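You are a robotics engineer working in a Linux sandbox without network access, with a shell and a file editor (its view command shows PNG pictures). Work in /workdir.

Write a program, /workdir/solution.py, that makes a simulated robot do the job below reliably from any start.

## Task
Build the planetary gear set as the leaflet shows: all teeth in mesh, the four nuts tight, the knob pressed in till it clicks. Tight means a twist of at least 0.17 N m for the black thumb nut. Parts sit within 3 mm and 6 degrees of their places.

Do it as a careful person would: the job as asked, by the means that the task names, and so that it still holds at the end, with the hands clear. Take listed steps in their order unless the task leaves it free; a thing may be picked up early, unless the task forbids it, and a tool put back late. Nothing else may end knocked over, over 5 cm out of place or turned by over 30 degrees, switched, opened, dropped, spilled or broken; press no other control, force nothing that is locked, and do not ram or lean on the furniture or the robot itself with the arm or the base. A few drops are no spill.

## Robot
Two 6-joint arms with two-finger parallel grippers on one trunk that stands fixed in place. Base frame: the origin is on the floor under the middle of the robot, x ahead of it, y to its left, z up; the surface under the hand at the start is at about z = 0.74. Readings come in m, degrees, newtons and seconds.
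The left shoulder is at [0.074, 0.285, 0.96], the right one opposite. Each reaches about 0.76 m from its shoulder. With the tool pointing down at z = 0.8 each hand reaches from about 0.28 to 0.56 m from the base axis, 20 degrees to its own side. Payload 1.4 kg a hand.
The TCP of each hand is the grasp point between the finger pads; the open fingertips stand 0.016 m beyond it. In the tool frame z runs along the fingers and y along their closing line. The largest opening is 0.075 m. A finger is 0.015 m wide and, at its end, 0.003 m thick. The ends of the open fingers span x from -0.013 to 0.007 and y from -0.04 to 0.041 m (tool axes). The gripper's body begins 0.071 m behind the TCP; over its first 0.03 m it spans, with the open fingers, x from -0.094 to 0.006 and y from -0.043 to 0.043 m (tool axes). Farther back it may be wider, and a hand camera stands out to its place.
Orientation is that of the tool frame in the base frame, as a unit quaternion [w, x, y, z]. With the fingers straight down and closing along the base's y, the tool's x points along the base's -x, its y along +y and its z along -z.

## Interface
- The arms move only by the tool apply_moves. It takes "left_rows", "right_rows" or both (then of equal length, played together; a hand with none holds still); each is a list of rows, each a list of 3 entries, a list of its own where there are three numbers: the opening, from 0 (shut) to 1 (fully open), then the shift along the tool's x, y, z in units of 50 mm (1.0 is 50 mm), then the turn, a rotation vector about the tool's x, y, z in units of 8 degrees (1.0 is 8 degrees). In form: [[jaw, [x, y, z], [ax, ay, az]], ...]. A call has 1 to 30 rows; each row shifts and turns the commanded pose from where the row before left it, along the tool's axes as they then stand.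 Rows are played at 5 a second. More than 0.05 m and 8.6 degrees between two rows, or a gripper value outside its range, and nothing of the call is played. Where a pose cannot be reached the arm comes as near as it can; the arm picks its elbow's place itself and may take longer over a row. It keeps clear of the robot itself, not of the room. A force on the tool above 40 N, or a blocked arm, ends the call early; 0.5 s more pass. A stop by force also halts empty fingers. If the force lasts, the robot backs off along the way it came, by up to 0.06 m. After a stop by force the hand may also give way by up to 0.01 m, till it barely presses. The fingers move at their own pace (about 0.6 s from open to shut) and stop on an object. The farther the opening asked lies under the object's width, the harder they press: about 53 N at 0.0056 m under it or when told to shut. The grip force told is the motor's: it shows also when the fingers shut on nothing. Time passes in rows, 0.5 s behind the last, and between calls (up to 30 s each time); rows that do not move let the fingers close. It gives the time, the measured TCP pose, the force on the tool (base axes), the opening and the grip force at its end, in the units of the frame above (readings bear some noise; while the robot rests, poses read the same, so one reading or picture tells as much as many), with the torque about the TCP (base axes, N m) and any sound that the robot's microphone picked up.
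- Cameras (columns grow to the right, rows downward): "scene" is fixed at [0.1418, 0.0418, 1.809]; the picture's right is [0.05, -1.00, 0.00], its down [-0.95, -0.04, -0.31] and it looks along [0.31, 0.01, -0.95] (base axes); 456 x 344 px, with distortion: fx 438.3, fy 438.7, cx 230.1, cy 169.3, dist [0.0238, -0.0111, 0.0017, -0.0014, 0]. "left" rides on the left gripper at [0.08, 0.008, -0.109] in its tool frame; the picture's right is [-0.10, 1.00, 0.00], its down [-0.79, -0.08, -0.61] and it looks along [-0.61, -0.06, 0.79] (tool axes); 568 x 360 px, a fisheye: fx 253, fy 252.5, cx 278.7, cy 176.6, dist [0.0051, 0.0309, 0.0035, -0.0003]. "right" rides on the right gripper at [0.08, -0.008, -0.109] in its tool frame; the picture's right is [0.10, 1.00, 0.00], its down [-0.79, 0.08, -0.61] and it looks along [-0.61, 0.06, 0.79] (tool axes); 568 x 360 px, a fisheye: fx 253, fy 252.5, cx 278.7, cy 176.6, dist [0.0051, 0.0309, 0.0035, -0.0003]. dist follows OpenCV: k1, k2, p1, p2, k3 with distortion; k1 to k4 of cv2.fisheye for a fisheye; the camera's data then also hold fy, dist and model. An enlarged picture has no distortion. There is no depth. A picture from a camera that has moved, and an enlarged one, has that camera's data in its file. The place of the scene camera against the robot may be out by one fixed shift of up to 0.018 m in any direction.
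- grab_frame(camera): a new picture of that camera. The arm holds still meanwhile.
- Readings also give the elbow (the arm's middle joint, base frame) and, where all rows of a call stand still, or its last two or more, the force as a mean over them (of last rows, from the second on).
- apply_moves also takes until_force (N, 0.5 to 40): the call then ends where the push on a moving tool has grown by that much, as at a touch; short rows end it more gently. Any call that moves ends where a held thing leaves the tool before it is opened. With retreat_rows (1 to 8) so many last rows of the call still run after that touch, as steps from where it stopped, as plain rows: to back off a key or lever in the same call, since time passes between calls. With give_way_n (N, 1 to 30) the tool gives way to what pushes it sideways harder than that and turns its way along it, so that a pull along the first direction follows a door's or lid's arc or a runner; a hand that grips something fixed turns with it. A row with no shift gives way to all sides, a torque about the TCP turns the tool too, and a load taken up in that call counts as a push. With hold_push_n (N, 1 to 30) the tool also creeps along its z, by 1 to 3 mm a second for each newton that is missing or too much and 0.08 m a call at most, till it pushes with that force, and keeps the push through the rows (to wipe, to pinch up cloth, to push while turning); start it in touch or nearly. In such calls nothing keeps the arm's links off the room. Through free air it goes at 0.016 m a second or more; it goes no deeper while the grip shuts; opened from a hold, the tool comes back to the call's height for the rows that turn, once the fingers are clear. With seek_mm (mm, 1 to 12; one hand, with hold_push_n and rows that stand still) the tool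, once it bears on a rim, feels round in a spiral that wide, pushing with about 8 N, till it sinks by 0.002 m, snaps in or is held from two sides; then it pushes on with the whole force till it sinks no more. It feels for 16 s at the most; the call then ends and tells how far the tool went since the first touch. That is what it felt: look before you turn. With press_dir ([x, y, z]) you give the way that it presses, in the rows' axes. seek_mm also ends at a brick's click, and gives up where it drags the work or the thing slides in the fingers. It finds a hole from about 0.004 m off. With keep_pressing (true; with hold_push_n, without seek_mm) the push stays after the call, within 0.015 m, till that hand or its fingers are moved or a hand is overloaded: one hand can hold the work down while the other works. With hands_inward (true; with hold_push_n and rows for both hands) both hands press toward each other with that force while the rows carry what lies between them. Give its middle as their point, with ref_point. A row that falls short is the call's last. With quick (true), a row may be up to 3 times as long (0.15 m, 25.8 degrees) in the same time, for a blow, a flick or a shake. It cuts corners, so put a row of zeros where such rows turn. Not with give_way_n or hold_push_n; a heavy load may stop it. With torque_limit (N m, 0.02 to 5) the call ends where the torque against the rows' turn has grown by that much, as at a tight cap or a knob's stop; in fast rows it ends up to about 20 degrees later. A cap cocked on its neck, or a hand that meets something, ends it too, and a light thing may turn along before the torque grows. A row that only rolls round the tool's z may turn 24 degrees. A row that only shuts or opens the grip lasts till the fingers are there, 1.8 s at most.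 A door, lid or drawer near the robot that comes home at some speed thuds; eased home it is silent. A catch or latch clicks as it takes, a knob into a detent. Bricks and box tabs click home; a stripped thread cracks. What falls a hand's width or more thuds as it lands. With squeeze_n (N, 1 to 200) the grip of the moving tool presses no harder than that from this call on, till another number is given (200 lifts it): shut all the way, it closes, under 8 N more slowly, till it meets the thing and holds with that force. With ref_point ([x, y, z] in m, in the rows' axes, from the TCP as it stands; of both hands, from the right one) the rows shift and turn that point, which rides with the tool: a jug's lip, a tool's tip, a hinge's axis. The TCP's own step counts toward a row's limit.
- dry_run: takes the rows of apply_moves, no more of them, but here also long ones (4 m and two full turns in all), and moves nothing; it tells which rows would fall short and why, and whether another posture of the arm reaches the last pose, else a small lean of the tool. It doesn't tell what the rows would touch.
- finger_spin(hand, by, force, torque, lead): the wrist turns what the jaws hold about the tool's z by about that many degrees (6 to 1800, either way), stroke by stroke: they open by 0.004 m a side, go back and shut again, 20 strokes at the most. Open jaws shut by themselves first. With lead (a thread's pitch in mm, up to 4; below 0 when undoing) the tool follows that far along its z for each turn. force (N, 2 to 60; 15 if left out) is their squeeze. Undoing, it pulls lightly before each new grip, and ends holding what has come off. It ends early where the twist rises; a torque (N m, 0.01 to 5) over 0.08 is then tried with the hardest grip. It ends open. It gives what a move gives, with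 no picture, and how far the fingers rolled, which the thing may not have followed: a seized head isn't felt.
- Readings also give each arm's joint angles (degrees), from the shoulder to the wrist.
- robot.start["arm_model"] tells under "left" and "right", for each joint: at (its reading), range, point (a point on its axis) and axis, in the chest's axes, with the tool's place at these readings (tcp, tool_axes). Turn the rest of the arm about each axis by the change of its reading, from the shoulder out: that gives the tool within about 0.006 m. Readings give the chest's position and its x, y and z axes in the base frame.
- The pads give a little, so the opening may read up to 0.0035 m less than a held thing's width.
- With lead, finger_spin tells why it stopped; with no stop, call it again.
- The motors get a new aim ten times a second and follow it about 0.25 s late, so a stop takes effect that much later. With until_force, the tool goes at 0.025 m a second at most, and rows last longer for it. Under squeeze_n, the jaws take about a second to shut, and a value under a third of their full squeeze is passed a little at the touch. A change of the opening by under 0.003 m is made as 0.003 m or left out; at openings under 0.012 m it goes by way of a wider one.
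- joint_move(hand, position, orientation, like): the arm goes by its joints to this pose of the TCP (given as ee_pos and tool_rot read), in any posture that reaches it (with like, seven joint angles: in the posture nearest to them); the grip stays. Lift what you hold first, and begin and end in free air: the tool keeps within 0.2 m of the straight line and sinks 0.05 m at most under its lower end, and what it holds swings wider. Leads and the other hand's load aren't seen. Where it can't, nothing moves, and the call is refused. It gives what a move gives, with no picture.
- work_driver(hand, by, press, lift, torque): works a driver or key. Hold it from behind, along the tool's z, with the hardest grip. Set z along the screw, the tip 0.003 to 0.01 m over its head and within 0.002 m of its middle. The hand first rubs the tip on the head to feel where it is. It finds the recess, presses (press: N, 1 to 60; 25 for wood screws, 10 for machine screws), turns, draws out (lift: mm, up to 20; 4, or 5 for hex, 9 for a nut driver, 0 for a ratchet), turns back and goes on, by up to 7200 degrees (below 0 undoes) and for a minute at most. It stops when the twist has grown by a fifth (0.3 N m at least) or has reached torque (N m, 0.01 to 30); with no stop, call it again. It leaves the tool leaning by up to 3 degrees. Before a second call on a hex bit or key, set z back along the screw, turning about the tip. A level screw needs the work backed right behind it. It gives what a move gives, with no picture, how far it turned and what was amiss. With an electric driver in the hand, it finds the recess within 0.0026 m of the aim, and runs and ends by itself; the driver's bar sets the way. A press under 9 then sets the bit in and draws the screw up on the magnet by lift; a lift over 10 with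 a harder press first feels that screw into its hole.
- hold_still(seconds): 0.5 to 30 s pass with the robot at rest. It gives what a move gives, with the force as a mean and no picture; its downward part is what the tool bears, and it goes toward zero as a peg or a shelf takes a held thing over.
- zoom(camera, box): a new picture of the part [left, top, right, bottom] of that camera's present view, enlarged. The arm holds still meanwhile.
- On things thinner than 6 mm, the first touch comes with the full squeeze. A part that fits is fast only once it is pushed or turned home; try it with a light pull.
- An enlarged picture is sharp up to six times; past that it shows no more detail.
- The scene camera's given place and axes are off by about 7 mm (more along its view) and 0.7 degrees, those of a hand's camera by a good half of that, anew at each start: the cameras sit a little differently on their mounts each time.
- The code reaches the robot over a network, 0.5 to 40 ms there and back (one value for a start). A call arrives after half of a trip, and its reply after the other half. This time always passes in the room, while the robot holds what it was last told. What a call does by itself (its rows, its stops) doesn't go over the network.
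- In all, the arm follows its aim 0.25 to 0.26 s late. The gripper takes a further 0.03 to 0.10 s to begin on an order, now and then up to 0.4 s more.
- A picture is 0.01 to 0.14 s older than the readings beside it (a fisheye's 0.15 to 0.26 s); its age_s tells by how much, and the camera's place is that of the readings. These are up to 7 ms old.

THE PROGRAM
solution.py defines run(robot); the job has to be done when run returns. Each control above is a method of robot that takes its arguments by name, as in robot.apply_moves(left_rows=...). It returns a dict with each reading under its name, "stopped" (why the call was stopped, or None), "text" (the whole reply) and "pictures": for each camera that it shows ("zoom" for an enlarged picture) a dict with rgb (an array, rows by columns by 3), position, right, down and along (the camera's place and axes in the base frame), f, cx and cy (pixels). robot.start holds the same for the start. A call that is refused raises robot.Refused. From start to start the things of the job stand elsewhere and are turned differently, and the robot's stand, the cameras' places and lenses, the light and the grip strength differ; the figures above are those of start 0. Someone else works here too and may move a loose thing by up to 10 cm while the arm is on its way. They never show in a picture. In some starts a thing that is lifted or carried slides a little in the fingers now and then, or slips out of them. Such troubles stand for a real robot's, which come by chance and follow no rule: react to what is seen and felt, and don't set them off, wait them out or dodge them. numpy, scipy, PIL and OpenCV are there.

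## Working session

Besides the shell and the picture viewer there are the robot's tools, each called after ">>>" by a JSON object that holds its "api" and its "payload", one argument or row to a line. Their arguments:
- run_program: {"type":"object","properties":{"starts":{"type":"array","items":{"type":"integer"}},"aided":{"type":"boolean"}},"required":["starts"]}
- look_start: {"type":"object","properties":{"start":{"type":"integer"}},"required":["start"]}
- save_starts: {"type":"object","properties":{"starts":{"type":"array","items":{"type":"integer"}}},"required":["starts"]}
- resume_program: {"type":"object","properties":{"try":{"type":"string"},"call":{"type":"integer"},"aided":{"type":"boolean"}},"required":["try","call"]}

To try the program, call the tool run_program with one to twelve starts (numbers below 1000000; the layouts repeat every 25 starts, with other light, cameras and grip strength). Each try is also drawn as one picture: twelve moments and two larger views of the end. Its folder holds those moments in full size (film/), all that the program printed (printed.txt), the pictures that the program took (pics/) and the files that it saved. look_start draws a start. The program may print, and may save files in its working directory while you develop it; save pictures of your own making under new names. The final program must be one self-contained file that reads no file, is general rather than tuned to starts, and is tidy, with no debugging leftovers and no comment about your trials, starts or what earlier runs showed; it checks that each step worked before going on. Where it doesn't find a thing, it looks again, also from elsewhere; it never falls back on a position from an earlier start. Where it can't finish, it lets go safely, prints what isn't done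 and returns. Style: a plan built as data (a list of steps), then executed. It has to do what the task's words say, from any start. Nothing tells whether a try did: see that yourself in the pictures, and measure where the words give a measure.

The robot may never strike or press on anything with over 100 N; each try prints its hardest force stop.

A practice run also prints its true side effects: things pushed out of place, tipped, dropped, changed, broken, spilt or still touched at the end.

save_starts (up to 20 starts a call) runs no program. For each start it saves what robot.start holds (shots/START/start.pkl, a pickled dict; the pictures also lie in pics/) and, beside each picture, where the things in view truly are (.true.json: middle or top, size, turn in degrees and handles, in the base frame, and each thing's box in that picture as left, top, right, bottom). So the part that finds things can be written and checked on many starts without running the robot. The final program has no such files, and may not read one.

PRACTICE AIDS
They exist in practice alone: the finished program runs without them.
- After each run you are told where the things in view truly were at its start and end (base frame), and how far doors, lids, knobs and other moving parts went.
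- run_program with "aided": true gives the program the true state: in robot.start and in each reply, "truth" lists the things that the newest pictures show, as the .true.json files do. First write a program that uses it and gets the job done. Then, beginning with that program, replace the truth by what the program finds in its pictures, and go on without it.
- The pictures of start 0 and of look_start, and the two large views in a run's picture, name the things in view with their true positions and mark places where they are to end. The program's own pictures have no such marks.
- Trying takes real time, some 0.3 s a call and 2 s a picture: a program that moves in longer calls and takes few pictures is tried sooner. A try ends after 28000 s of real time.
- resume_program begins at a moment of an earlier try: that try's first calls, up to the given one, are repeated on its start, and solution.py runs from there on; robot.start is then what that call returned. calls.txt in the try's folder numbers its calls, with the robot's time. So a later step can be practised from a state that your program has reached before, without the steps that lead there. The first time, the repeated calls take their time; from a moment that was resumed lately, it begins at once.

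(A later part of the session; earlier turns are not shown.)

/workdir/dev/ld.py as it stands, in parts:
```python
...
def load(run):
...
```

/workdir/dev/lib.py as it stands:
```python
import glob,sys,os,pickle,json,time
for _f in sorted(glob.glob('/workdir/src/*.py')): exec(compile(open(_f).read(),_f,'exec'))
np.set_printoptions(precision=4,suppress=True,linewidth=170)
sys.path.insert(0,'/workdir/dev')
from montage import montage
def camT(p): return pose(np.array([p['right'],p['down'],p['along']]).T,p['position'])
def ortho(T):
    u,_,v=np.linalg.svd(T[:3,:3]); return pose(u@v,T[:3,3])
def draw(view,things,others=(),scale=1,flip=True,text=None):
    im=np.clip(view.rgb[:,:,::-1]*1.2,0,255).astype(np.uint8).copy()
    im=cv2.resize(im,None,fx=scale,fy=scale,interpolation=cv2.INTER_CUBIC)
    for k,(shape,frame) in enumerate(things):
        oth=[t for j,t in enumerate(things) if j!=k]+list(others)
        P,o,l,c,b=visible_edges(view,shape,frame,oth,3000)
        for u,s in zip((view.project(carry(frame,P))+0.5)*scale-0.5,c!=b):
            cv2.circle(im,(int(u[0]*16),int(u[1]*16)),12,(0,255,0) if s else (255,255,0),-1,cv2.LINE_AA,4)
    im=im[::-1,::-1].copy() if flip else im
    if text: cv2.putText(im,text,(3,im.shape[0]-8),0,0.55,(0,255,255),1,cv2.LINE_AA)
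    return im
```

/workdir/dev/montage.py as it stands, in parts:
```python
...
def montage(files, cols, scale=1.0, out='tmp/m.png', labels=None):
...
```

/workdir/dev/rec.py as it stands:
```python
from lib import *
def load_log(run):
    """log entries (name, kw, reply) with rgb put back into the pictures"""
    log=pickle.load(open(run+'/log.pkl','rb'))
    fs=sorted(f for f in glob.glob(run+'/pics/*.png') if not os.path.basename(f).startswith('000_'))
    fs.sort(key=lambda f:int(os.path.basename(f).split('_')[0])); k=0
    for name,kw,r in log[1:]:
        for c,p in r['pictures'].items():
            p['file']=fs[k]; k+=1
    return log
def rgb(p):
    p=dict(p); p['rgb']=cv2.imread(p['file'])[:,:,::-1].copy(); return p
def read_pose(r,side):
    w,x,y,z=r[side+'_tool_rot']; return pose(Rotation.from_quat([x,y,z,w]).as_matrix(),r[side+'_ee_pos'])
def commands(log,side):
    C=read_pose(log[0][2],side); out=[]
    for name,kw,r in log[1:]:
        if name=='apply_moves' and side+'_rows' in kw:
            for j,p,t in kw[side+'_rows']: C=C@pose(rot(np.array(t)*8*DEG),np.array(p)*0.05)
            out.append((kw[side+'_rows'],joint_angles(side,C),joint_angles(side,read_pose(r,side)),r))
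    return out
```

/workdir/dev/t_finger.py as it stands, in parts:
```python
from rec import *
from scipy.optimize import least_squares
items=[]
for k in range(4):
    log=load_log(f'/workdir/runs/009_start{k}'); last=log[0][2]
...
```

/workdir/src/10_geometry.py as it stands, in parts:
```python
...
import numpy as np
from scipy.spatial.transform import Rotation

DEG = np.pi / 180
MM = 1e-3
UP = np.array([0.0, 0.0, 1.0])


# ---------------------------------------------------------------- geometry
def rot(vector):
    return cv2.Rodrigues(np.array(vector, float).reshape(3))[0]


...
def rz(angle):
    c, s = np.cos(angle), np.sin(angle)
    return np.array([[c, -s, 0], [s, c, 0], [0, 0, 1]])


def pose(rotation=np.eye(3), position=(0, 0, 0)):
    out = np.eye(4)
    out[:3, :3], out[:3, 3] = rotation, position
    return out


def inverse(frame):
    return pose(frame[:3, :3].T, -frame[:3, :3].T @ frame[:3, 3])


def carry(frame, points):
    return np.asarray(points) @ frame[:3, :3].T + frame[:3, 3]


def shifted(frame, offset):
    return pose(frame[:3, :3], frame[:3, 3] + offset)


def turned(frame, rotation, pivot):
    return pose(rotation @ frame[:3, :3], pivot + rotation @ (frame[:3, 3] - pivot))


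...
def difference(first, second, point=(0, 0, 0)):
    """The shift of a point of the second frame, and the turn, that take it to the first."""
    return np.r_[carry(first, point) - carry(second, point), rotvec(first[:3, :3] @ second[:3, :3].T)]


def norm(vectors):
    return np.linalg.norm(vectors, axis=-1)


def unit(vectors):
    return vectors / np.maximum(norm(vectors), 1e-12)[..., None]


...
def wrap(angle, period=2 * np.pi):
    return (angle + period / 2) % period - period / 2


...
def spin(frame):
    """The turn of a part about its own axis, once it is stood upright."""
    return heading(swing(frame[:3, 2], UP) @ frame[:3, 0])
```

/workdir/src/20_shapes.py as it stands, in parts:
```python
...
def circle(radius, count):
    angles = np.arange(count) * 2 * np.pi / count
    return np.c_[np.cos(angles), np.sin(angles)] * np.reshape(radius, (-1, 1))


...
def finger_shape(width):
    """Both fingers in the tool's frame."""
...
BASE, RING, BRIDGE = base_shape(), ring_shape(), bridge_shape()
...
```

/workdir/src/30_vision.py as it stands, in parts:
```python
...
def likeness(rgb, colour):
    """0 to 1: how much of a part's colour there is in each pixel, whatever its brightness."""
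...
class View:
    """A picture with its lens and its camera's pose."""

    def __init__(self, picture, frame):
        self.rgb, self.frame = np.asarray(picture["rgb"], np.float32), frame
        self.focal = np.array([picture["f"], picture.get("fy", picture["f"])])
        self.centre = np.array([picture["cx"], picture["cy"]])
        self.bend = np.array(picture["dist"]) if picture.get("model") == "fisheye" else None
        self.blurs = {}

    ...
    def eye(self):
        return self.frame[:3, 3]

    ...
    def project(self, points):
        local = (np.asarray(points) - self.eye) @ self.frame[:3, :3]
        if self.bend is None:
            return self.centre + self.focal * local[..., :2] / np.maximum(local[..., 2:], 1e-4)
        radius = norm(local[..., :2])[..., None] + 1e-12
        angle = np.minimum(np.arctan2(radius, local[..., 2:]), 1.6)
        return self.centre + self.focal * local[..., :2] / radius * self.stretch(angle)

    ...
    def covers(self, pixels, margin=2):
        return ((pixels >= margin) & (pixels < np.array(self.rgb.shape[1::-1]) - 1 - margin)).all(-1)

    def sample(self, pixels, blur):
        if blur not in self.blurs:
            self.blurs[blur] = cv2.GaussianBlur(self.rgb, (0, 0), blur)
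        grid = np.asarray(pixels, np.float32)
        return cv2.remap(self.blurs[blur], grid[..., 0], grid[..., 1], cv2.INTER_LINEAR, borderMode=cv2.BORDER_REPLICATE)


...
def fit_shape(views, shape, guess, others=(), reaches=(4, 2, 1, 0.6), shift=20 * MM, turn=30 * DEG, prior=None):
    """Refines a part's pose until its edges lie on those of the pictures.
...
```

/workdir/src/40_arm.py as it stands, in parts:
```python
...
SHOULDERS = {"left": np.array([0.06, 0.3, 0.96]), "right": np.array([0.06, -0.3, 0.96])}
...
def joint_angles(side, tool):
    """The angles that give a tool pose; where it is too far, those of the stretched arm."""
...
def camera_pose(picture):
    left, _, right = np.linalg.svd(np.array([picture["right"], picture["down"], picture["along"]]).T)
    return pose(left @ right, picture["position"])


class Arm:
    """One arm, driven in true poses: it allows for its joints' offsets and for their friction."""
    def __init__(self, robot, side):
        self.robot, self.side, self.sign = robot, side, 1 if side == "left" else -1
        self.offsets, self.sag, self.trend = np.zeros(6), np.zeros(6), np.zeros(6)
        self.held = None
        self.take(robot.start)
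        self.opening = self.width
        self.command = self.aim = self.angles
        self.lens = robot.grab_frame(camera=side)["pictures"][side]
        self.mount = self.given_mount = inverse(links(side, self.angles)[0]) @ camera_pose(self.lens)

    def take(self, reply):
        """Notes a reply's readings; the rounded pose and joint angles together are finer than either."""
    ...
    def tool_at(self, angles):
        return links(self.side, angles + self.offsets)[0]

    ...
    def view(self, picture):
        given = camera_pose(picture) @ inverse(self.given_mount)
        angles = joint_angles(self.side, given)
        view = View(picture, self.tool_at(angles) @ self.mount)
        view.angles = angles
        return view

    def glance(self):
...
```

View /workdir/tmp/m.png

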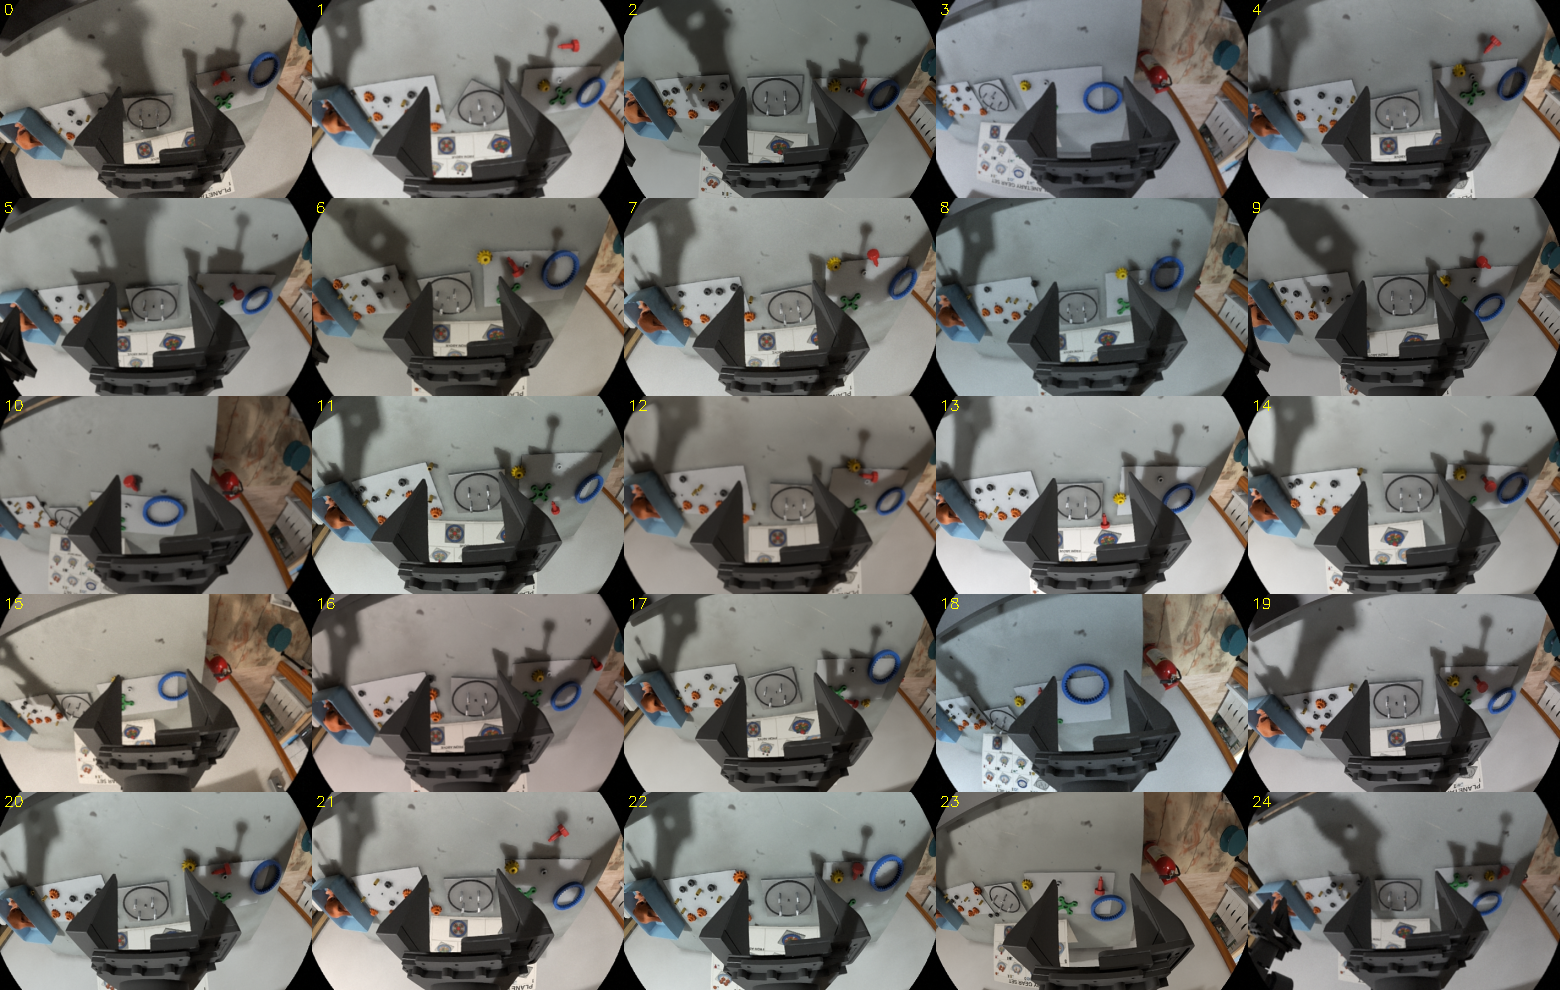

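>>> {"api": "run_program", "payload": {
  "starts": [0,1,5,10,13,16,18],
  "aided": true
}}

```text
start 0: the program ran to its end; ended at 95 s after 89 calls; force stops 0; side effects: none; picture: runs/010_start0/film.png
truly, at the start (base frame, m): gear base middle [0.513, -0.01, 0.769], turned -9.0 degrees; ring gear middle [0.421, 0.398, 0.754], turned -142.0 degrees; sun gear middle [0.508, 0.169, 0.758], turned 133.0 degrees; cross bridge middle [0.527, 0.249, 0.751], turned 91.0 degrees; brass bushing middle [0.497, -0.128, 0.759], turned 106.0 degrees; planet gear middle [0.555, -0.162, 0.758], turned -90.0 degrees; brass bushing middle [0.598, -0.144, 0.753], turned 33.0 degrees; planet gear middle [0.582, -0.223, 0.758], turned -21.0 degrees; brass bushing middle [0.524, -0.392, 0.759], turned -174.0 degrees; planet gear middle [0.586, -0.298, 0.758], turned -154.0 degrees; brass bushing middle [0.479, -0.219, 0.759], turned 120.0 degrees; planet gear middle [0.569, -0.369, 0.758], turned 11.0 degrees; black thumb nut middle [0.459, -0.157, 0.753], turned 65.0 degrees; black thumb nut middle [0.444, -0.276, 0.753], turned 93.0 degrees; black thumb nut middle [0.497, -0.271, 0.753], turned -51.0 degrees; black thumb nut middle [0.481, -0.429, 0.75], turned 123.0 degrees
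truly, at the end (base frame, m): gear base middle [0.513, -0.01, 0.769], turned -9.0 degrees; ring gear middle [0.421, 0.398, 0.754], turned -142.0 degrees; sun gear middle [0.508, 0.169, 0.758], turned 133.0 degrees; cross bridge middle [0.527, 0.249, 0.751], turned 91.0 degrees; brass bushing middle [0.497, -0.128, 0.759], turned 106.0 degrees; planet gear middle [0.555, -0.162, 0.758], turned -90.0 degrees; brass bushing middle [0.598, -0.144, 0.753], turned 33.0 degrees; planet gear middle [0.582, -0.223, 0.758], turned -21.0 degrees; brass bushing middle [0.524, -0.392, 0.759], turned -174.0 degrees; planet gear middle [0.586, -0.298, 0.758], turned -154.0 degrees; brass bushing middle [0.479, -0.219, 0.759], turned 120.0 degrees; planet gear middle [0.569, -0.369, 0.758], turned 11.0 degrees; black thumb nut middle [0.459, -0.157, 0.753], turned 65.0 degrees; black thumb nut middle [0.444, -0.276, 0.753], turned 93.0 degrees; black thumb nut middle [0.497, -0.271, 0.753], turned -51.0 degrees; black thumb nut middle [0.481, -0.429, 0.75], turned 123.0 degrees
calls 90 wall 121 cpu 1

start 1: the program ran to its end; ended at 98 s after 98 calls; force stops 0; side effects: none; picture: runs/010_start1/film.png
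truly, at the start (base frame, m): gear base middle [0.525, 0.148, 0.769], turned 57.0 degrees; ring gear middle [0.503, 0.563, 0.754], turned 79.0 degrees; sun gear middle [0.456, 0.337, 0.758], turned 1.0 degrees; cross bridge middle [0.507, 0.42, 0.751], turned -9.0 degrees; brass bushing middle [0.475, -0.085, 0.759], turned -56.0 degrees; planet gear middle [0.596, -0.013, 0.757], turned -91.0 degrees; brass bushing middle [0.505, 0.019, 0.759], turned 21.0 degrees; planet gear middle [0.527, -0.085, 0.758], turned 100.0 degrees; brass bushing middle [0.523, -0.037, 0.759], turned -113.0 degrees; planet gear middle [0.533, -0.226, 0.758], turned 22.0 degrees; brass bushing middle [0.547, -0.278, 0.753], turned 10.0 degrees; planet gear middle [0.441, -0.21, 0.758], turned -137.0 degrees; black thumb nut middle [0.597, -0.23, 0.75], turned 156.0 degrees; black thumb nut middle [0.449, -0.05, 0.753], turned 93.0 degrees; black thumb nut middle [0.418, -0.279, 0.75], turned -159.0 degrees; black thumb nut middle [0.459, -0.144, 0.753], turned 96.0 degrees
truly, at the end (base frame, m): gear base middle [0.525, 0.148, 0.769], turned 57.0 degrees; ring gear middle [0.503, 0.563, 0.754], turned 79.0 degrees; sun gear middle [0.456, 0.337, 0.758], turned 1.0 degrees; cross bridge middle [0.507, 0.42, 0.751], turned -9.0 degrees; brass bushing middle [0.475, -0.085, 0.759], turned -56.0 degrees; planet gear middle [0.596, -0.013, 0.757], turned -91.0 degrees; brass bushing middle [0.505, 0.019, 0.759], turned 21.0 degrees; planet gear middle [0.527, -0.085, 0.758], turned 100.0 degrees; brass bushing middle [0.523, -0.037, 0.759], turned -113.0 degrees; planet gear middle [0.533, -0.226, 0.758], turned 22.0 degrees; brass bushing middle [0.547, -0.278, 0.753], turned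 10.0 degrees; planet gear middle [0.441, -0.21, 0.758], turned -137.0 degrees; black thumb nut middle [0.597, -0.23, 0.75], turned 156.0 degrees; black thumb nut middle [0.449, -0.05, 0.753], turned 93.0 degrees; black thumb nut middle [0.418, -0.279, 0.75], turned -159.0 degrees; black thumb nut middle [0.459, -0.144, 0.753], turned 96.0 degrees
calls 99 wall 128 cpu 1

start 5: the program ran to its end; ended at 119 s after 92 calls; force stops 0; side effects: none; picture: runs/010_start5/film.png
truly, at the start (base frame, m): gear base middle [0.5, 0.0, 0.769], turned -90.0 degrees; ring gear middle [0.52, 0.386, 0.754], turned -69.0 degrees; sun gear middle [0.449, 0.131, 0.758], turned -129.0 degrees; cross bridge middle [0.535, 0.2, 0.751], turned -92.0 degrees; brass bushing middle [0.481, -0.221, 0.759], turned 21.0 degrees; planet gear middle [0.582, -0.126, 0.758], turned -138.0 degrees; brass bushing middle [0.428, -0.136, 0.759], turned -77.0 degrees; planet gear middle [0.578, -0.19, 0.758], turned 175.0 degrees; brass bushing middle [0.516, -0.098, 0.746], turned 178.0 degrees; planet gear middle [0.555, -0.306, 0.758], turned -68.0 degrees; brass bushing middle [0.489, -0.256, 0.759], turned 35.0 degrees; planet gear middle [0.547, -0.405, 0.758], turned 55.0 degrees; black thumb nut middle [0.441, -0.231, 0.753], turned 111.0 degrees; black thumb nut middle [0.487, -0.439, 0.751], turned -166.0 degrees; black thumb nut middle [0.443, -0.332, 0.753], turned -5.0 degrees; black thumb nut middle [0.405, -0.429, 0.748], turned -171.0 degrees
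truly, at the end (base frame, m): gear base middle [0.5, 0.0, 0.769], turned -90.0 degrees; ring gear middle [0.52, 0.386, 0.754], turned -69.0 degrees; sun gear middle [0.449, 0.131, 0.758], turned -129.0 degrees; cross bridge middle [0.535, 0.2, 0.751], turned -92.0 degrees; brass bushing middle [0.481, -0.221, 0.759], turned 21.0 degrees; planet gear middle [0.582, -0.126, 0.758], turned -138.0 degrees; brass bushing middle [0.428, -0.136, 0.759], turned -77.0 degrees; planet gear middle [0.578, -0.19, 0.758], turned 175.0 degrees; brass bushing middle [0.516, -0.098, 0.746], turned 178.0 degrees; planet gear middle [0.555, -0.306, 0.758], turned -68.0 degrees; brass bushing middle [0.489, -0.256, 0.759], turned 35.0 degrees; planet gear middle [0.547, -0.405, 0.758], turned 55.0 degrees; black thumb nut middle [0.441, -0.231, 0.753], turned 111.0 degrees; black thumb nut middle [0.487, -0.439, 0.751], turned -166.0 degrees; black thumb nut middle [0.443, -0.332, 0.753], turned -5.0 degrees; black thumb nut middle [0.405, -0.429, 0.748], turned -171.0 degrees
calls 93 wall 139 cpu 1

start 10: the program ran to its end; ended at 109 s after 102 calls; force stops 0; side effects: none; picture: runs/010_start10/film.png
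truly, at the start (base frame, m): gear base middle [0.585, 0.05, 0.769], turned -90.0 degrees; ring gear middle [0.542, 0.428, 0.754], turned 11.0 degrees; sun gear middle [0.499, 0.201, 0.758], turned 73.0 degrees; cross bridge middle [0.595, 0.253, 0.751], turned -100.0 degrees; brass bushing middle [0.57, -0.128, 0.759], turned 26.0 degrees; planet gear middle [0.602, -0.066, 0.757], turned 148.0 degrees; brass bushing middle [0.512, -0.244, 0.759], turned 145.0 degrees; planet gear middle [0.624, -0.201, 0.758], turned -94.0 degrees; brass bushing middle [0.481, -0.232, 0.759], turned -73.0 degrees; planet gear middle [0.493, -0.137, 0.758], turned -139.0 degrees; brass bushing middle [0.532, -0.087, 0.759], turned 87.0 degrees; planet gear middle [0.645, -0.373, 0.756], turned 82.0 degrees; black thumb nut middle [0.473, -0.298, 0.753], turned -118.0 degrees; black thumb nut middle [0.488, -0.05, 0.751], turned 171.0 degrees; black thumb nut middle [0.538, -0.292, 0.753], turned 81.0 degrees; black thumb nut middle [0.511, -0.377, 0.75], turned 117.0 degrees
truly, at the end (base frame, m): gear base middle [0.585, 0.05, 0.769], turned -90.0 degrees; ring gear middle [0.542, 0.428, 0.754], turned 11.0 degrees; sun gear middle [0.499, 0.201, 0.758], turned 73.0 degrees; cross bridge middle [0.595, 0.253, 0.751], turned -100.0 degrees; brass bushing middle [0.57, -0.128, 0.759], turned 26.0 degrees; planet gear middle [0.602, -0.066, 0.757], turned 148.0 degrees; brass bushing middle [0.512, -0.244, 0.759], turned 145.0 degrees; planet gear middle [0.624, -0.201, 0.758], turned -94.0 degrees; brass bushing middle [0.481, -0.232, 0.759], turned -73.0 degrees; planet gear middle [0.493, -0.137, 0.758], turned -139.0 degrees; brass bushing middle [0.532, -0.087, 0.759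], turned 87.0 degrees; planet gear middle [0.645, -0.373, 0.756], turned 82.0 degrees; black thumb nut middle [0.473, -0.298, 0.753], turned -118.0 degrees; black thumb nut middle [0.488, -0.05, 0.751], turned 171.0 degrees; black thumb nut middle [0.538, -0.292, 0.753], turned 81.0 degrees; black thumb nut middle [0.511, -0.377, 0.75], turned 117.0 degrees
calls 103 wall 145 cpu 1

start 13: the program ran to its end; ended at 134 s after 109 calls; force stops 0; side effects: none; picture: runs/010_start13/film.png
truly, at the start (base frame, m): gear base middle [0.517, 0.093, 0.769], turned -91.0 degrees; ring gear middle [0.526, 0.442, 0.754], turned -90.0 degrees; sun gear middle [0.504, 0.221, 0.758], turned 174.0 degrees; cross bridge middle [0.563, 0.31, 0.751], turned -77.0 degrees; brass bushing middle [0.564, -0.272, 0.759], turned -113.0 degrees; planet gear middle [0.551, -0.067, 0.758], turned -90.0 degrees; brass bushing middle [0.451, -0.111, 0.759], turned -105.0 degrees; planet gear middle [0.551, -0.139, 0.758], turned -79.0 degrees; brass bushing middle [0.493, -0.011, 0.753], turned -145.0 degrees; planet gear middle [0.568, -0.211, 0.758], turned -179.0 degrees; brass bushing middle [0.527, -0.214, 0.759], turned -124.0 degrees; planet gear middle [0.565, -0.317, 0.758], turned -91.0 degrees; black thumb nut middle [0.462, -0.072, 0.753], turned 77.0 degrees; black thumb nut middle [0.431, -0.19, 0.753], turned 170.0 degrees; black thumb nut middle [0.488, -0.32, 0.753], turned -67.0 degrees; black thumb nut middle [0.441, -0.254, 0.753], turned -61.0 degrees
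truly, at the end (base frame, m): gear base middle [0.517, 0.093, 0.769], turned -91.0 degrees; ring gear middle [0.526, 0.442, 0.754], turned -90.0 degrees; sun gear middle [0.504, 0.221, 0.758], turned 174.0 degrees; cross bridge middle [0.563, 0.31, 0.751], turned -77.0 degrees; brass bushing middle [0.564, -0.272, 0.759], turned -113.0 degrees; planet gear middle [0.551, -0.067, 0.758], turned -90.0 degrees; brass bushing middle [0.451, -0.111, 0.759], turned -105.0 degrees; planet gear middle [0.551, -0.139, 0.758], turned -79.0 degrees; brass bushing middle [0.493, -0.011, 0.753], turned -145.0 degrees; planet gear middle [0.568, -0.211, 0.758], turned -179.0 degrees; brass bushing middle [0.527, -0.214, 0.759], turned -124.0 degrees; planet gear middle [0.565, -0.317, 0.758], turned -91.0 degrees; black thumb nut middle [0.462, -0.072, 0.753], turned 77.0 degrees; black thumb nut middle [0.431, -0.19, 0.753], turned 170.0 degrees; black thumb nut middle [0.488, -0.32, 0.753], turned -67.0 degrees; black thumb nut middle [0.441, -0.254, 0.753], turned -61.0 degrees
calls 110 wall 168 cpu 2

start 16: the program ran to its end; ended at 149 s after 106 calls; force stops 0; side effects: none; picture: runs/010_start16/film.png
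truly, at the start (base frame, m): gear base middle [0.506, 0.158, 0.769], turned -102.0 degrees; ring gear middle [0.548, 0.496, 0.754], turned 95.0 degrees; sun gear middle [0.443, 0.351, 0.758], turned 70.0 degrees; cross bridge middle [0.537, 0.345, 0.751], turned -90.0 degrees; brass bushing middle [0.499, -0.03, 0.759], turned -114.0 degrees; planet gear middle [0.561, 0.018, 0.758], turned -62.0 degrees; brass bushing middle [0.461, -0.125, 0.759], turned 39.0 degrees; planet gear middle [0.546, -0.085, 0.758], turned -79.0 degrees; brass bushing middle [0.496, -0.071, 0.759], turned 155.0 degrees; planet gear middle [0.523, -0.21, 0.758], turned 1.0 degrees; brass bushing middle [0.601, -0.255, 0.746], turned 90.0 degrees; planet gear middle [0.465, 0.029, 0.758], turned -95.0 degrees; black thumb nut middle [0.457, -0.033, 0.753], turned -90.0 degrees; black thumb nut middle [0.413, 0.037, 0.75], turned -106.0 degrees; black thumb nut middle [0.518, -0.153, 0.753], turned -150.0 degrees; black thumb nut middle [0.424, -0.228, 0.753], turned -90.0 degrees
truly, at the end (base frame, m): gear base middle [0.506, 0.158, 0.769], turned -102.0 degrees; ring gear middle [0.548, 0.496, 0.754], turned 95.0 degrees; sun gear middle [0.443, 0.351, 0.758], turned 70.0 degrees; cross bridge middle [0.537, 0.345, 0.751], turned -90.0 degrees; brass bushing middle [0.499, -0.03, 0.759], turned -114.0 degrees; planet gear middle [0.561, 0.018, 0.758], turned -62.0 degrees; brass bushing middle [0.461, -0.125, 0.759], turned 39.0 degrees; planet gear middle [0.546, -0.085, 0.758], turned -79.0 degrees; brass bushing middle [0.496, -0.071, 0.759], turned 156.0 degrees; planet gear middle [0.523, -0.211, 0.758], turned 1.0 degrees; brass bushing middle [0.601, -0.255, 0.746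], turned 90.0 degrees; planet gear middle [0.465, 0.029, 0.758], turned -95.0 degrees; black thumb nut middle [0.457, -0.033, 0.753], turned -90.0 degrees; black thumb nut middle [0.413, 0.037, 0.75], turned -106.0 degrees; black thumb nut middle [0.518, -0.154, 0.753], turned -150.0 degrees; black thumb nut middle [0.424, -0.228, 0.753], turned -90.0 degrees
calls 107 wall 174 cpu 1

start 18: the program ran to its end; ended at 94 s after 88 calls; force stops 0; side effects: none; picture: runs/010_start18/film.png
truly, at the start (base frame, m): gear base middle [0.551, 0.039, 0.769], turned 4.0 degrees; ring gear middle [0.423, 0.403, 0.754], turned 3.0 degrees; sun gear middle [0.451, 0.174, 0.758], turned -98.0 degrees; cross bridge middle [0.571, 0.249, 0.751], turned 50.0 degrees; brass bushing middle [0.518, -0.367, 0.759], turned -59.0 degrees; planet gear middle [0.555, -0.112, 0.758], turned -90.0 degrees; brass bushing middle [0.584, -0.063, 0.753], turned 138.0 degrees; planet gear middle [0.581, -0.178, 0.758], turned -119.0 degrees; brass bushing middle [0.497, -0.149, 0.759], turned 68.0 degrees; planet gear middle [0.555, -0.256, 0.758], turned -68.0 degrees; brass bushing middle [0.507, -0.096, 0.759], turned -117.0 degrees; planet gear middle [0.595, -0.347, 0.757], turned 136.0 degrees; black thumb nut middle [0.471, -0.109, 0.753], turned -163.0 degrees; black thumb nut middle [0.507, -0.318, 0.753], turned 153.0 degrees; black thumb nut middle [0.433, -0.256, 0.753], turned -90.0 degrees; black thumb nut middle [0.463, -0.332, 0.753], turned 1.0 degrees
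truly, at the end (base frame, m): gear base middle [0.551, 0.039, 0.769], turned 4.0 degrees; ring gear middle [0.423, 0.403, 0.754], turned 3.0 degrees; sun gear middle [0.451, 0.174, 0.758], turned -98.0 degrees; cross bridge middle [0.571, 0.249, 0.751], turned 50.0 degrees; brass bushing middle [0.518, -0.367, 0.759], turned -59.0 degrees; planet gear middle [0.555, -0.112, 0.758], turned -90.0 degrees; brass bushing middle [0.584, -0.063, 0.753], turned 138.0 degrees; planet gear middle [0.581, -0.178, 0.758], turned -119.0 degrees; brass bushing middle [0.497, -0.149, 0.759], turned 68.0 degrees; planet gear middle [0.555, -0.256, 0.758], turned -68.0 degrees; brass bushing middle [0.507, -0.096, 0.759], turned -117.0 degrees; planet gear middle [0.595, -0.347, 0.757], turned 136.0 degrees; black thumb nut middle [0.471, -0.109, 0.753], turned -163.0 degrees; black thumb nut middle [0.507, -0.318, 0.753], turned 153.0 degrees; black thumb nut middle [0.433, -0.256, 0.753], turned -90.0 degrees; black thumb nut middle [0.463, -0.332, 0.753], turned 1.0 degrees
calls 89 wall 118 cpu 1
```

```bash
cd /workdir && cat > dev/data.py <<'EOF'
from rec import *
class FakeRobot:
    def __init__(s,log): s.log=log; s.start=log[0][2]
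    def grab_frame(s,camera):
        return dict(pictures={camera:rgb([r for n,kw,r in s.log if n=='grab_frame' and kw['camera']==camera][0]['pictures'][camera])})
def dataset(k,run='010'):
    d=f'/workdir/runs/{run}_start{k}'; log=load_log(d); truth,tags=pickle.load(open(d+'/tags.pkl','rb'))
    arms={s:Arm(FakeRobot(log),s) for s in SHOULDERS}
    items=[dict(name=t[1],side=t[2],X=np.array(t[3]) if len(t)>3 else None,pic=list(log[t[0]][2]['pictures'].values())[0]) for t in tags if log[t[0]][2]['pictures']]
    return arms,truth,items
STARTS=[0,1,5,10,13,16,18]
EOF
cd dev && OMP_NUM_THREADS=1 python - <<'EOF'
from data import *
ims=[]
for k in (10,13):
    arms,truth,items=dataset(k)
    ims+=[cv2.imread(it['pic']['file'])[::-1,::-1].copy() for it in items if it['name']=='survey']
montage(ims,4,0.7,'/workdir/tmp/m.png')
EOF
```

```text
(no output)
```

View /workdir/tmp/m.png

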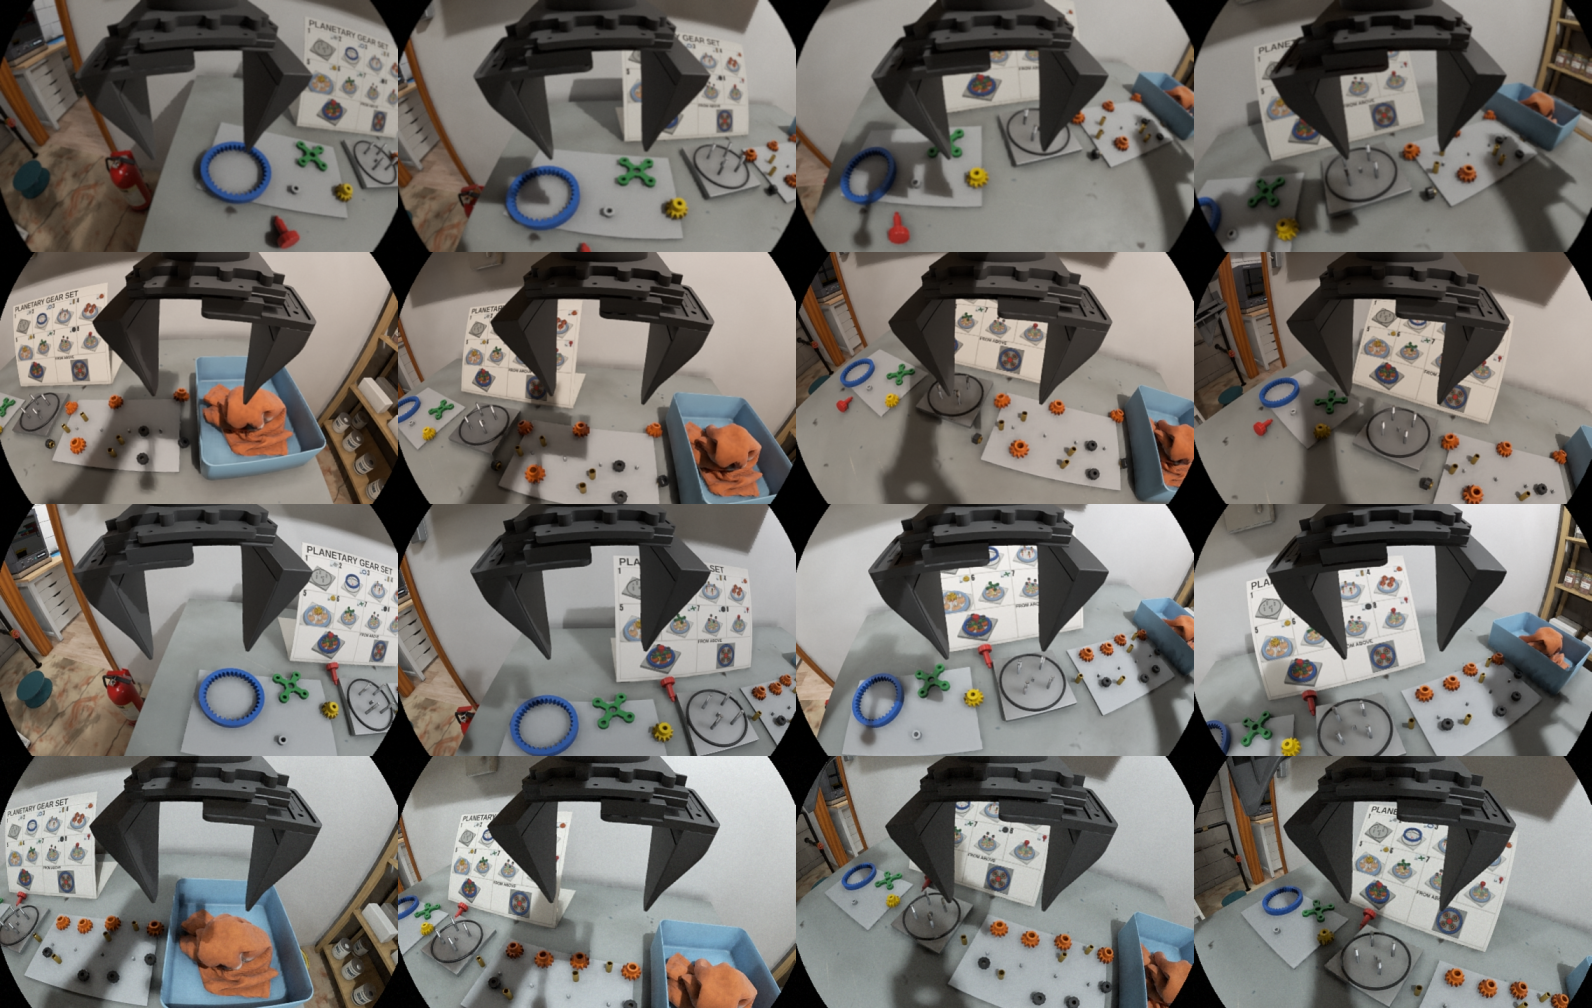

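```bash
cd /workdir && python - <<'EOF'
s=open('src/10_geometry.py').read()
s=s.replace("from scipy.spatial.transform import Rotation\n","from scipy.optimize import least_squares\nfrom scipy.spatial.transform import Rotation\n")
s=s.replace("UP = np.array([0.0, 0.0, 1.0])\n","UP = np.array([0.0, 0.0, 1.0])\nTABLE = 0.74\n")
open('src/10_geometry.py','w').write(s)
s=open('src/30_vision.py').read()
s=s.replace('''    def __init__(self, picture, frame):
        self.rgb, self.frame = np.asarray(picture["rgb"], np.float32), frame
''','''    def __init__(self, picture, frame, gains=1.0, angles=None):
        self.rgb, self.frame, self.angles = (picture["rgb"] * gains).astype(np.float32), frame, angles
''')
s=s.rstrip()+'''


def fit_spins(views, shape, guess, others=(), **options):
    """The best fit out of guesses that are spread over the part's turn about its axis."""
    count = int(np.ceil(shape.period * shape.radius / min(9 * MM, shape.period * shape.radius / 3 + 1e-9))) or 1
    guesses = [guess @ pose(rz(shape.period * k / count)) for k in range(count)]
    fits = [fit_shape(views, shape, frame, others, **options) for frame in guesses]
    return max(fits, key=lambda fit: fit.score)


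def white_balance(view):
    """Gains that make the grey table in a picture neutral."""
    rgb = view.rgb[20:140, 150:420].reshape(-1, 3) + 1
    return rgb.mean() / np.median(rgb / rgb.mean(1, keepdims=True), axis=0) / rgb.mean()


class Plan:
    """A wide picture redrawn as seen from above, for things of about the given height."""
    STEP = 1.25 * MM

    def __init__(self, view, height, fingers):
        span = np.arange(-0.3, 0.3, self.STEP)
        middle = view.eye + unit(view.frame[:3, 2] * [1, 1, 0]) * 0.12
        self.points = np.stack(np.broadcast_arrays(middle[0] + span[:, None], middle[1] + span, height), -1)
        pixels = view.project(self.points).astype(np.float32)
        hidden = np.zeros(view.rgb.shape[:2], np.uint8)
        hidden[280:] = 1
        for piece in fingers[0].pieces:
            outline = view.project(carry(fingers[1], piece.mesh.reshape(-1, 3)))
            cv2.fillConvexPoly(hidden, cv2.convexHull(outline.astype(np.int32)), 1)
        hidden = cv2.remap(cv2.dilate(hidden, np.ones((9, 9))), pixels[..., 0], pixels[..., 1], cv2.INTER_NEAREST)
        self.view, self.rgb = view, view.sample(pixels, 0.7)
        self.steepness = -unit(self.points - view.eye)[..., 2]
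        self.valid = view.covers(pixels) & (hidden == 0) & (self.steepness > 0.45) & (norm(pixels - view.centre) < 270)

    def disc(self, radius):
        size = 2 * int(radius / self.STEP) + 1
        return cv2.getStructuringElement(cv2.MORPH_ELLIPSE, (size, size))

    def darkness(self, radius):
        """How much darker than their surroundings the things narrower than twice the radius are."""
        light = np.log(self.rgb.max(-1) + 10)
        return cv2.morphologyEx(light, cv2.MORPH_BLACKHAT, self.disc(radius)) * self.valid

    def rim(self):
        """The middle of the likeliest black rim, and how plainly it shows."""
        lines = np.clip(self.darkness(7 * MM), 0, 0.7) * (likeness(self.rgb, "blue") < 0.2)
        best = 0.0, None
        for radius in np.array([65, 69, 73]) * MM:
            stamp = np.zeros((131, 131), np.float32)
            cv2.circle(stamp, (65, 65), int(radius / self.STEP), 1, 3)
            votes = cv2.filter2D(lines, -1, stamp / stamp.sum(), borderType=cv2.BORDER_CONSTANT)
            if votes.max() > best[0]:
                best = float(votes.max()), self.points[np.unravel_index(votes.argmax(), votes.shape)]
        return best


'''
s=s.replace("    return rgb.mean() / np.median(rgb / rgb.mean(1, keepdims=True), axis=0) / rgb.mean()","    return 1 / np.median(rgb / rgb.mean(1, keepdims=True), axis=0)")
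open('src/30_vision.py','w').write(s)
s=open('src/40_arm.py').read()
s=s.replace('''        given = camera_pose(picture) @ inverse(self.given_mount)
        angles = joint_angles(self.side, given)
        view = View(picture, self.tool_at(angles) @ self.mount)
        view.angles = angles
        return view
''','''        angles = joint_angles(self.side, camera_pose(picture) @ inverse(self.given_mount))
        return View(picture, self.tool_at(angles) @ self.mount, self.gains, angles)
''').replace("        self.held = None\n","        self.held, self.gains = None, np.ones(3)\n")
s=s.rstrip()+'''

    def fingers(self):
        return finger_shape(self.width), self.tool

    def find_fingers(self, view):
        """Corrects the camera's place on the hand from a picture of the open fingers."""
        tool = view.frame @ inverse(self.mount)
        fits = [fit_shape([view], finger_shape(self.width), shifted(tool, view.frame[:3, 2] * depth), (), (9, 6, 4, 2, 1, 0.6),
                          10 * MM, 0.4 * DEG) for depth in (-14 * MM, 0, 14 * MM)]
        best = max(fits, key=lambda fit: fit.score)
        if best.score > 0.5:
            self.mount = self.finger_mount = inverse(best.frame) @ view.frame
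        return best.score > 0.5


def calibrate(arms, sightings):
    """Finds the joints' offsets and the cameras' mounts that make all sightings of the level base agree.

    A sighting is (arm, joint angles, the base in the camera's frame, the number of the place where it stood).
    """
    spread = np.r_[np.array([1, 1, 1.2, 1.5, 2.5, 4]) * DEG, [0.5 * MM] * 3, [0.4 * DEG] * 3]
    noise = np.array([0.7 * MM, 0.7 * MM, 0.7 * MM, 0.2 * DEG, 0.2 * DEG, 0.25 * DEG])
    places = {place: arm.tool_at(angles) @ arm.mount @ seen for arm, angles, seen, place in sightings}

    def misses(values):
        for arm, own in zip(arms, values[:12 * len(arms)].reshape(-1, 12) * spread):
            arm.offsets, arm.mount = own[:6], shifted(turned(arm.finger_mount, rot(own[9:]), UP * 16 * MM), own[6:9])
        level = {place: pose(rz(spin(frame) + turn * DEG), np.r_[frame[:2, 3] + np.array([x, y]) * MM, TABLE])
                 for (place, frame), (x, y, turn) in zip(places.items(), values[12 * len(arms):].reshape(-1, 3))}
        gaps = [difference(arm.tool_at(angles) @ arm.mount @ seen, level[place]) for arm, angles, seen, place in sightings]
        gaps = np.array(gaps)
        gaps[:, 5] = wrap(gaps[:, 5], BASE.period)
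        return np.r_[(gaps / noise).ravel(), values[:12 * len(arms)]]

    start = np.r_[np.ravel([np.r_[arm.offsets / spread[:6], np.zeros(6)] for arm in arms]), np.zeros(3 * len(places))]
    rough = least_squares(misses, start, loss="soft_l1", f_scale=3, max_nfev=8).x
    return misses(least_squares(misses, rough, loss="cauchy", f_scale=2, max_nfev=12).x)[:6 * len(sightings)].reshape(-1, 6) * noise


'''
s=s.replace("self.mount = self.given_mount = inverse(","self.given_mount = inverse(").replace("@ camera_pose(self.lens)\n","@ camera_pose(self.lens)\n        self.mount = self.finger_mount = self.given_mount\n")
open('src/40_arm.py','w').write(s)
EOF
cat > dev/t_cal.py <<'EOF'
from data import *
out={}; ims=[]
for k in STARTS:
    arms,truth,items=dataset(k); b=[t for t in truth if t['name']=='gear base'][0]; Bt=np.r_[b['centre'][:2],TABLE]; t0=time.time()
    sightings=[]; txt=''
    for s,a in arms.items():
        mine=[it for it in items if it['side']==s]; a.width=0.075
        a.gains=white_balance(a.view(rgb([it for it in mine if it['name']=='survey'][2]['pic'])))
        ok=a.find_fingers(a.view(rgb(mine[0]['pic'])))
        rims=[]
        for it in mine:
            if it['name']=='survey':
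                v=a.view(rgb(it['pic'])); rims.append(Plan(v,TABLE+0.013,(finger_shape(0.075),a.tool_at(v.angles))).rim())
        txt+=f' {s} {ok} rims '+' '.join(f'{r[0]:.2f}/{norm((r[1]-Bt)[:2])/MM:.0f}' for r in rims)
        guess=pose(np.eye(3),np.r_[max(rims,key=lambda r:r[0])[1][:2],TABLE]); sc=[]
        for it in mine:
            if it['name']=='base':
                v=a.view(rgb(it['pic'])); oth=[(finger_shape(0.075),a.tool_at(v.angles))]
                f=max((fit_shape([v],BASE,shifted(guess,d),oth,(14,9,5,3),turn=4*DEG) for d in np.r_[np.zeros((1,3)),np.c_[circle(0.014,4),np.zeros(4)]]),key=lambda f:f.score)
                f=fit_spins([v],BASE,f.frame,oth,reaches=(2.4,1.5),turn=3*DEG)
                f=fit_shape([v],BASE,f.frame,oth,(1.5,1,0.7)); sc.append(round(f.score,2))
                F=f.frame
                if sightings: 
                    ref=sightings[0][0].tool_at(sightings[0][1])@sightings[0][0].mount@sightings[0][2]
                    F=F@pose(rz(-np.round((spin(F)-spin(ref))/BASE.period)*BASE.period))
                sightings.append((a,v.angles,inverse(v.frame)@F,0)); it['rel']=sightings[-1][2]
                if len(sc)==1 and s=='right': ims.append(draw(v,[(BASE,f.frame)],oth))
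        txt+=f' {sc}'
    t1=time.time(); r=calibrate(list(arms.values()),sightings)
    W=np.mean([(a.tool_at(q)@a.mount@rel)[:3,3] for a,q,rel,_ in sightings],0)
    print(k,txt); print('  t',round(t1-t0,1),round(time.time()-t1,1),'rms',(np.sqrt((r**2).mean(0))/np.repeat([MM,DEG],3)).round(2),'base err',((W-Bt)/MM).round(1),*[(a.offsets/DEG).round(1) for a in arms.values()],*[(difference(a.mount@inverse(a.finger_mount),np.eye(4),UP*0.016)/np.repeat([MM,DEG],3)).round(1) for a in arms.values()])
    out[k]=({s:(a.offsets,a.mount,a.gains) for s,a in arms.items()},[it.get('rel') for it in items])
pickle.dump(out,open('/workdir/tmp/cal.pkl','wb'))
montage(ims,4,0.7,'/workdir/tmp/m.png')
EOF
cd dev && OMP_NUM_THREADS=1 OPENBLAS_NUM_THREADS=1 python t_cal.py
```

```text
0  left True rims 0.16/423 0.11/230 0.33/36 0.48/25 [0.86, 0.86, 0.89, 0.89, 0.9, 0.9] right True rims 0.14/584 0.38/11 0.56/21 0.57/29 [0.91, 0.91, 0.88, 0.9, 0.91]
  t 23.6 1.1 rms [3.12 3.52 2.75 0.45 0.59 0.34] base err [ 0.1  1.7 -0.6] [-0.8  1.8 -1.1  1.5 -3.2  3.1] [-0.2  1.4 -0.7  1.6  1.   0.9] [-0.1 -0.2  0.  -0.1  0.   0.1] [ 0.1 -0.   0.  -0.3  0.3  0. ]
1  left True rims 0.10/56 0.46/0 0.47/1 0.32/3 [0.69, 0.68, 0.87, 0.89, 0.9] right True rims 0.15/518 0.10/555 0.27/20 0.38/2 [0.89, 0.89, 0.89, 0.9]
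  t 15.8 0.6 rms [0.48 0.84 0.82 1.92 0.45 0.49] base err [ 4.4  1.3 -0.1] [-0.4  0.5 -0.1 -0.8 -0.9  1.2] [-0.8  0.2  0.9 -0.5 -1.3  6. ] [ 0.8  0.3 -0.   0.9  0.4 -0.1] [-0.1  0.1  0.1  0.1  0.2  0. ]
5  left True rims 0.12/623 0.13/128 0.39/10 0.49/6 [0.75, 0.76, 0.88, 0.89, 0.9, 0.88] right True rims 0.17/513 0.39/24 0.51/17 0.33/30 [0.9, 0.91, 0.88, 0.89, 0.9, 0.92]
  t 19.5 0.6 rms [0.49 1.01 0.48 0.1  0.19 0.21] base err [10.1  4.9 -0. ] [ 0.1  0.2  0.4 -2.1 -2.1 -0.9] [ 1.   0.2  0.6 -3.1  2.   3.7] [ 0.6  0.1 -0.1  0.6  0.4 -0. ] [ 0.3  0.2 -0.  -0.3  0.2 -0.1]
10  left True rims 0.14/388 0.26/6 0.27/4 0.40/16 [0.81, 0.88, 0.87, 0.89] right True rims 0.11/530 0.16/10 0.38/9 0.40/11 [0.9, 0.89, 0.89, 0.89]
  t 14.1 0.4 rms [0.4  0.63 0.64 0.07 0.08 0.26] base err [0.5 2.5 0. ] [ 1.   0.5  0.4  0.2  1.2 -0.4] [ 0.6  0.6  0.4 -0.5  1.2  2. ] [-0.   0.2  0.1  0.1  0.3 -0.1] [ 0.2  0.  -0.1 -0.   0.6  0. ]
13  left True rims 0.11/256 0.49/9 0.52/6 0.39/10 [0.87, 0.87, 0.87, 0.9, 0.92, 0.91] right True rims 0.11/540 0.12/120 0.40/5 0.53/9 [0.88, 0.88, 0.88, 0.86]
  t 18.9 0.5 rms [0.9  1.41 1.9  0.17 0.18 0.16] base err [4.4 2.6 0.5] [ 0.1  0.4  0.4 -0.6 -1.2 -3.1] [ 1.1  0.5  0.  -2.1  1.5 -2.2] [ 0.3 -0.1 -0.   0.4  0.1  0. ] [ 0.1  0.   0.   0.2  0.4 -0. ]
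16  left True rims 0.16/155 0.52/20 0.42/10 0.28/12 [0.72, 0.72, 0.68, 0.85, 0.82] right True rims 0.13/494 0.11/593 0.33/35 0.33/50 [0.06, 0.32, 0.86, 0.54]
  t 15.4 0.5 rms [ 4.8   7.84 11.7   2.14  3.06 11.33] base err [-15.9 -13.8   6.2] [-4.   0.1  0.1  4.3 -0.2 21.2] [-0.7 -1.2 -0.8  0.1 -2.7 -0.1] [-0.2 -0.2 -0.1  1.8  0.5  0.2] [ 0.1 -0.  -0.1  0.2  0.   0. ]
18  left True rims 0.12/382 0.27/24 0.41/10 0.47/5 [0.86, 0.86, 0.88, 0.88, 0.88, 0.89] right True rims 0.13/525 0.13/28 0.39/25 0.27/60 [0.89, 0.87, 0.88, 0.33]
  t 17.1 0.6 rms [6.64 7.52 2.06 1.99 1.95 0.6 ] base err [-1.9  2.5  0.4] [ 0.3  0.2  0.7 -0.1 -0.3  3.3] [ 0.1  1.6  0.1  0.9  0.2 -2.5] [ 0.2 -0.1 -0.   0.  -0.   0.1] [ 0.1 -0.  -0.1  0.2  0.3 -0. ]
```

```bash
cd /workdir/dev && OMP_NUM_THREADS=1 python - <<'EOF'
from data import *
cal=pickle.load(open('/workdir/tmp/cal.pkl','rb')); ims=[]
for k,sel in ((0,(0,1)),(1,(0,1)),(5,(0,)),(16,(0,2,8))):
    arms,truth,items=dataset(k); B=[(it,rel) for it,rel in zip(items,cal[k][1]) if rel is not None]
    for j in sel:
        it,rel=B[j]; a=arms[it['side']]; v=a.view(rgb(it['pic'])); ims.append(draw(v,[(BASE,v.frame@rel)],text=f'{k} {j}'))
montage(ims,4,0.7,'/workdir/tmp/m.png')
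EOF
```

```text
(no output)
```

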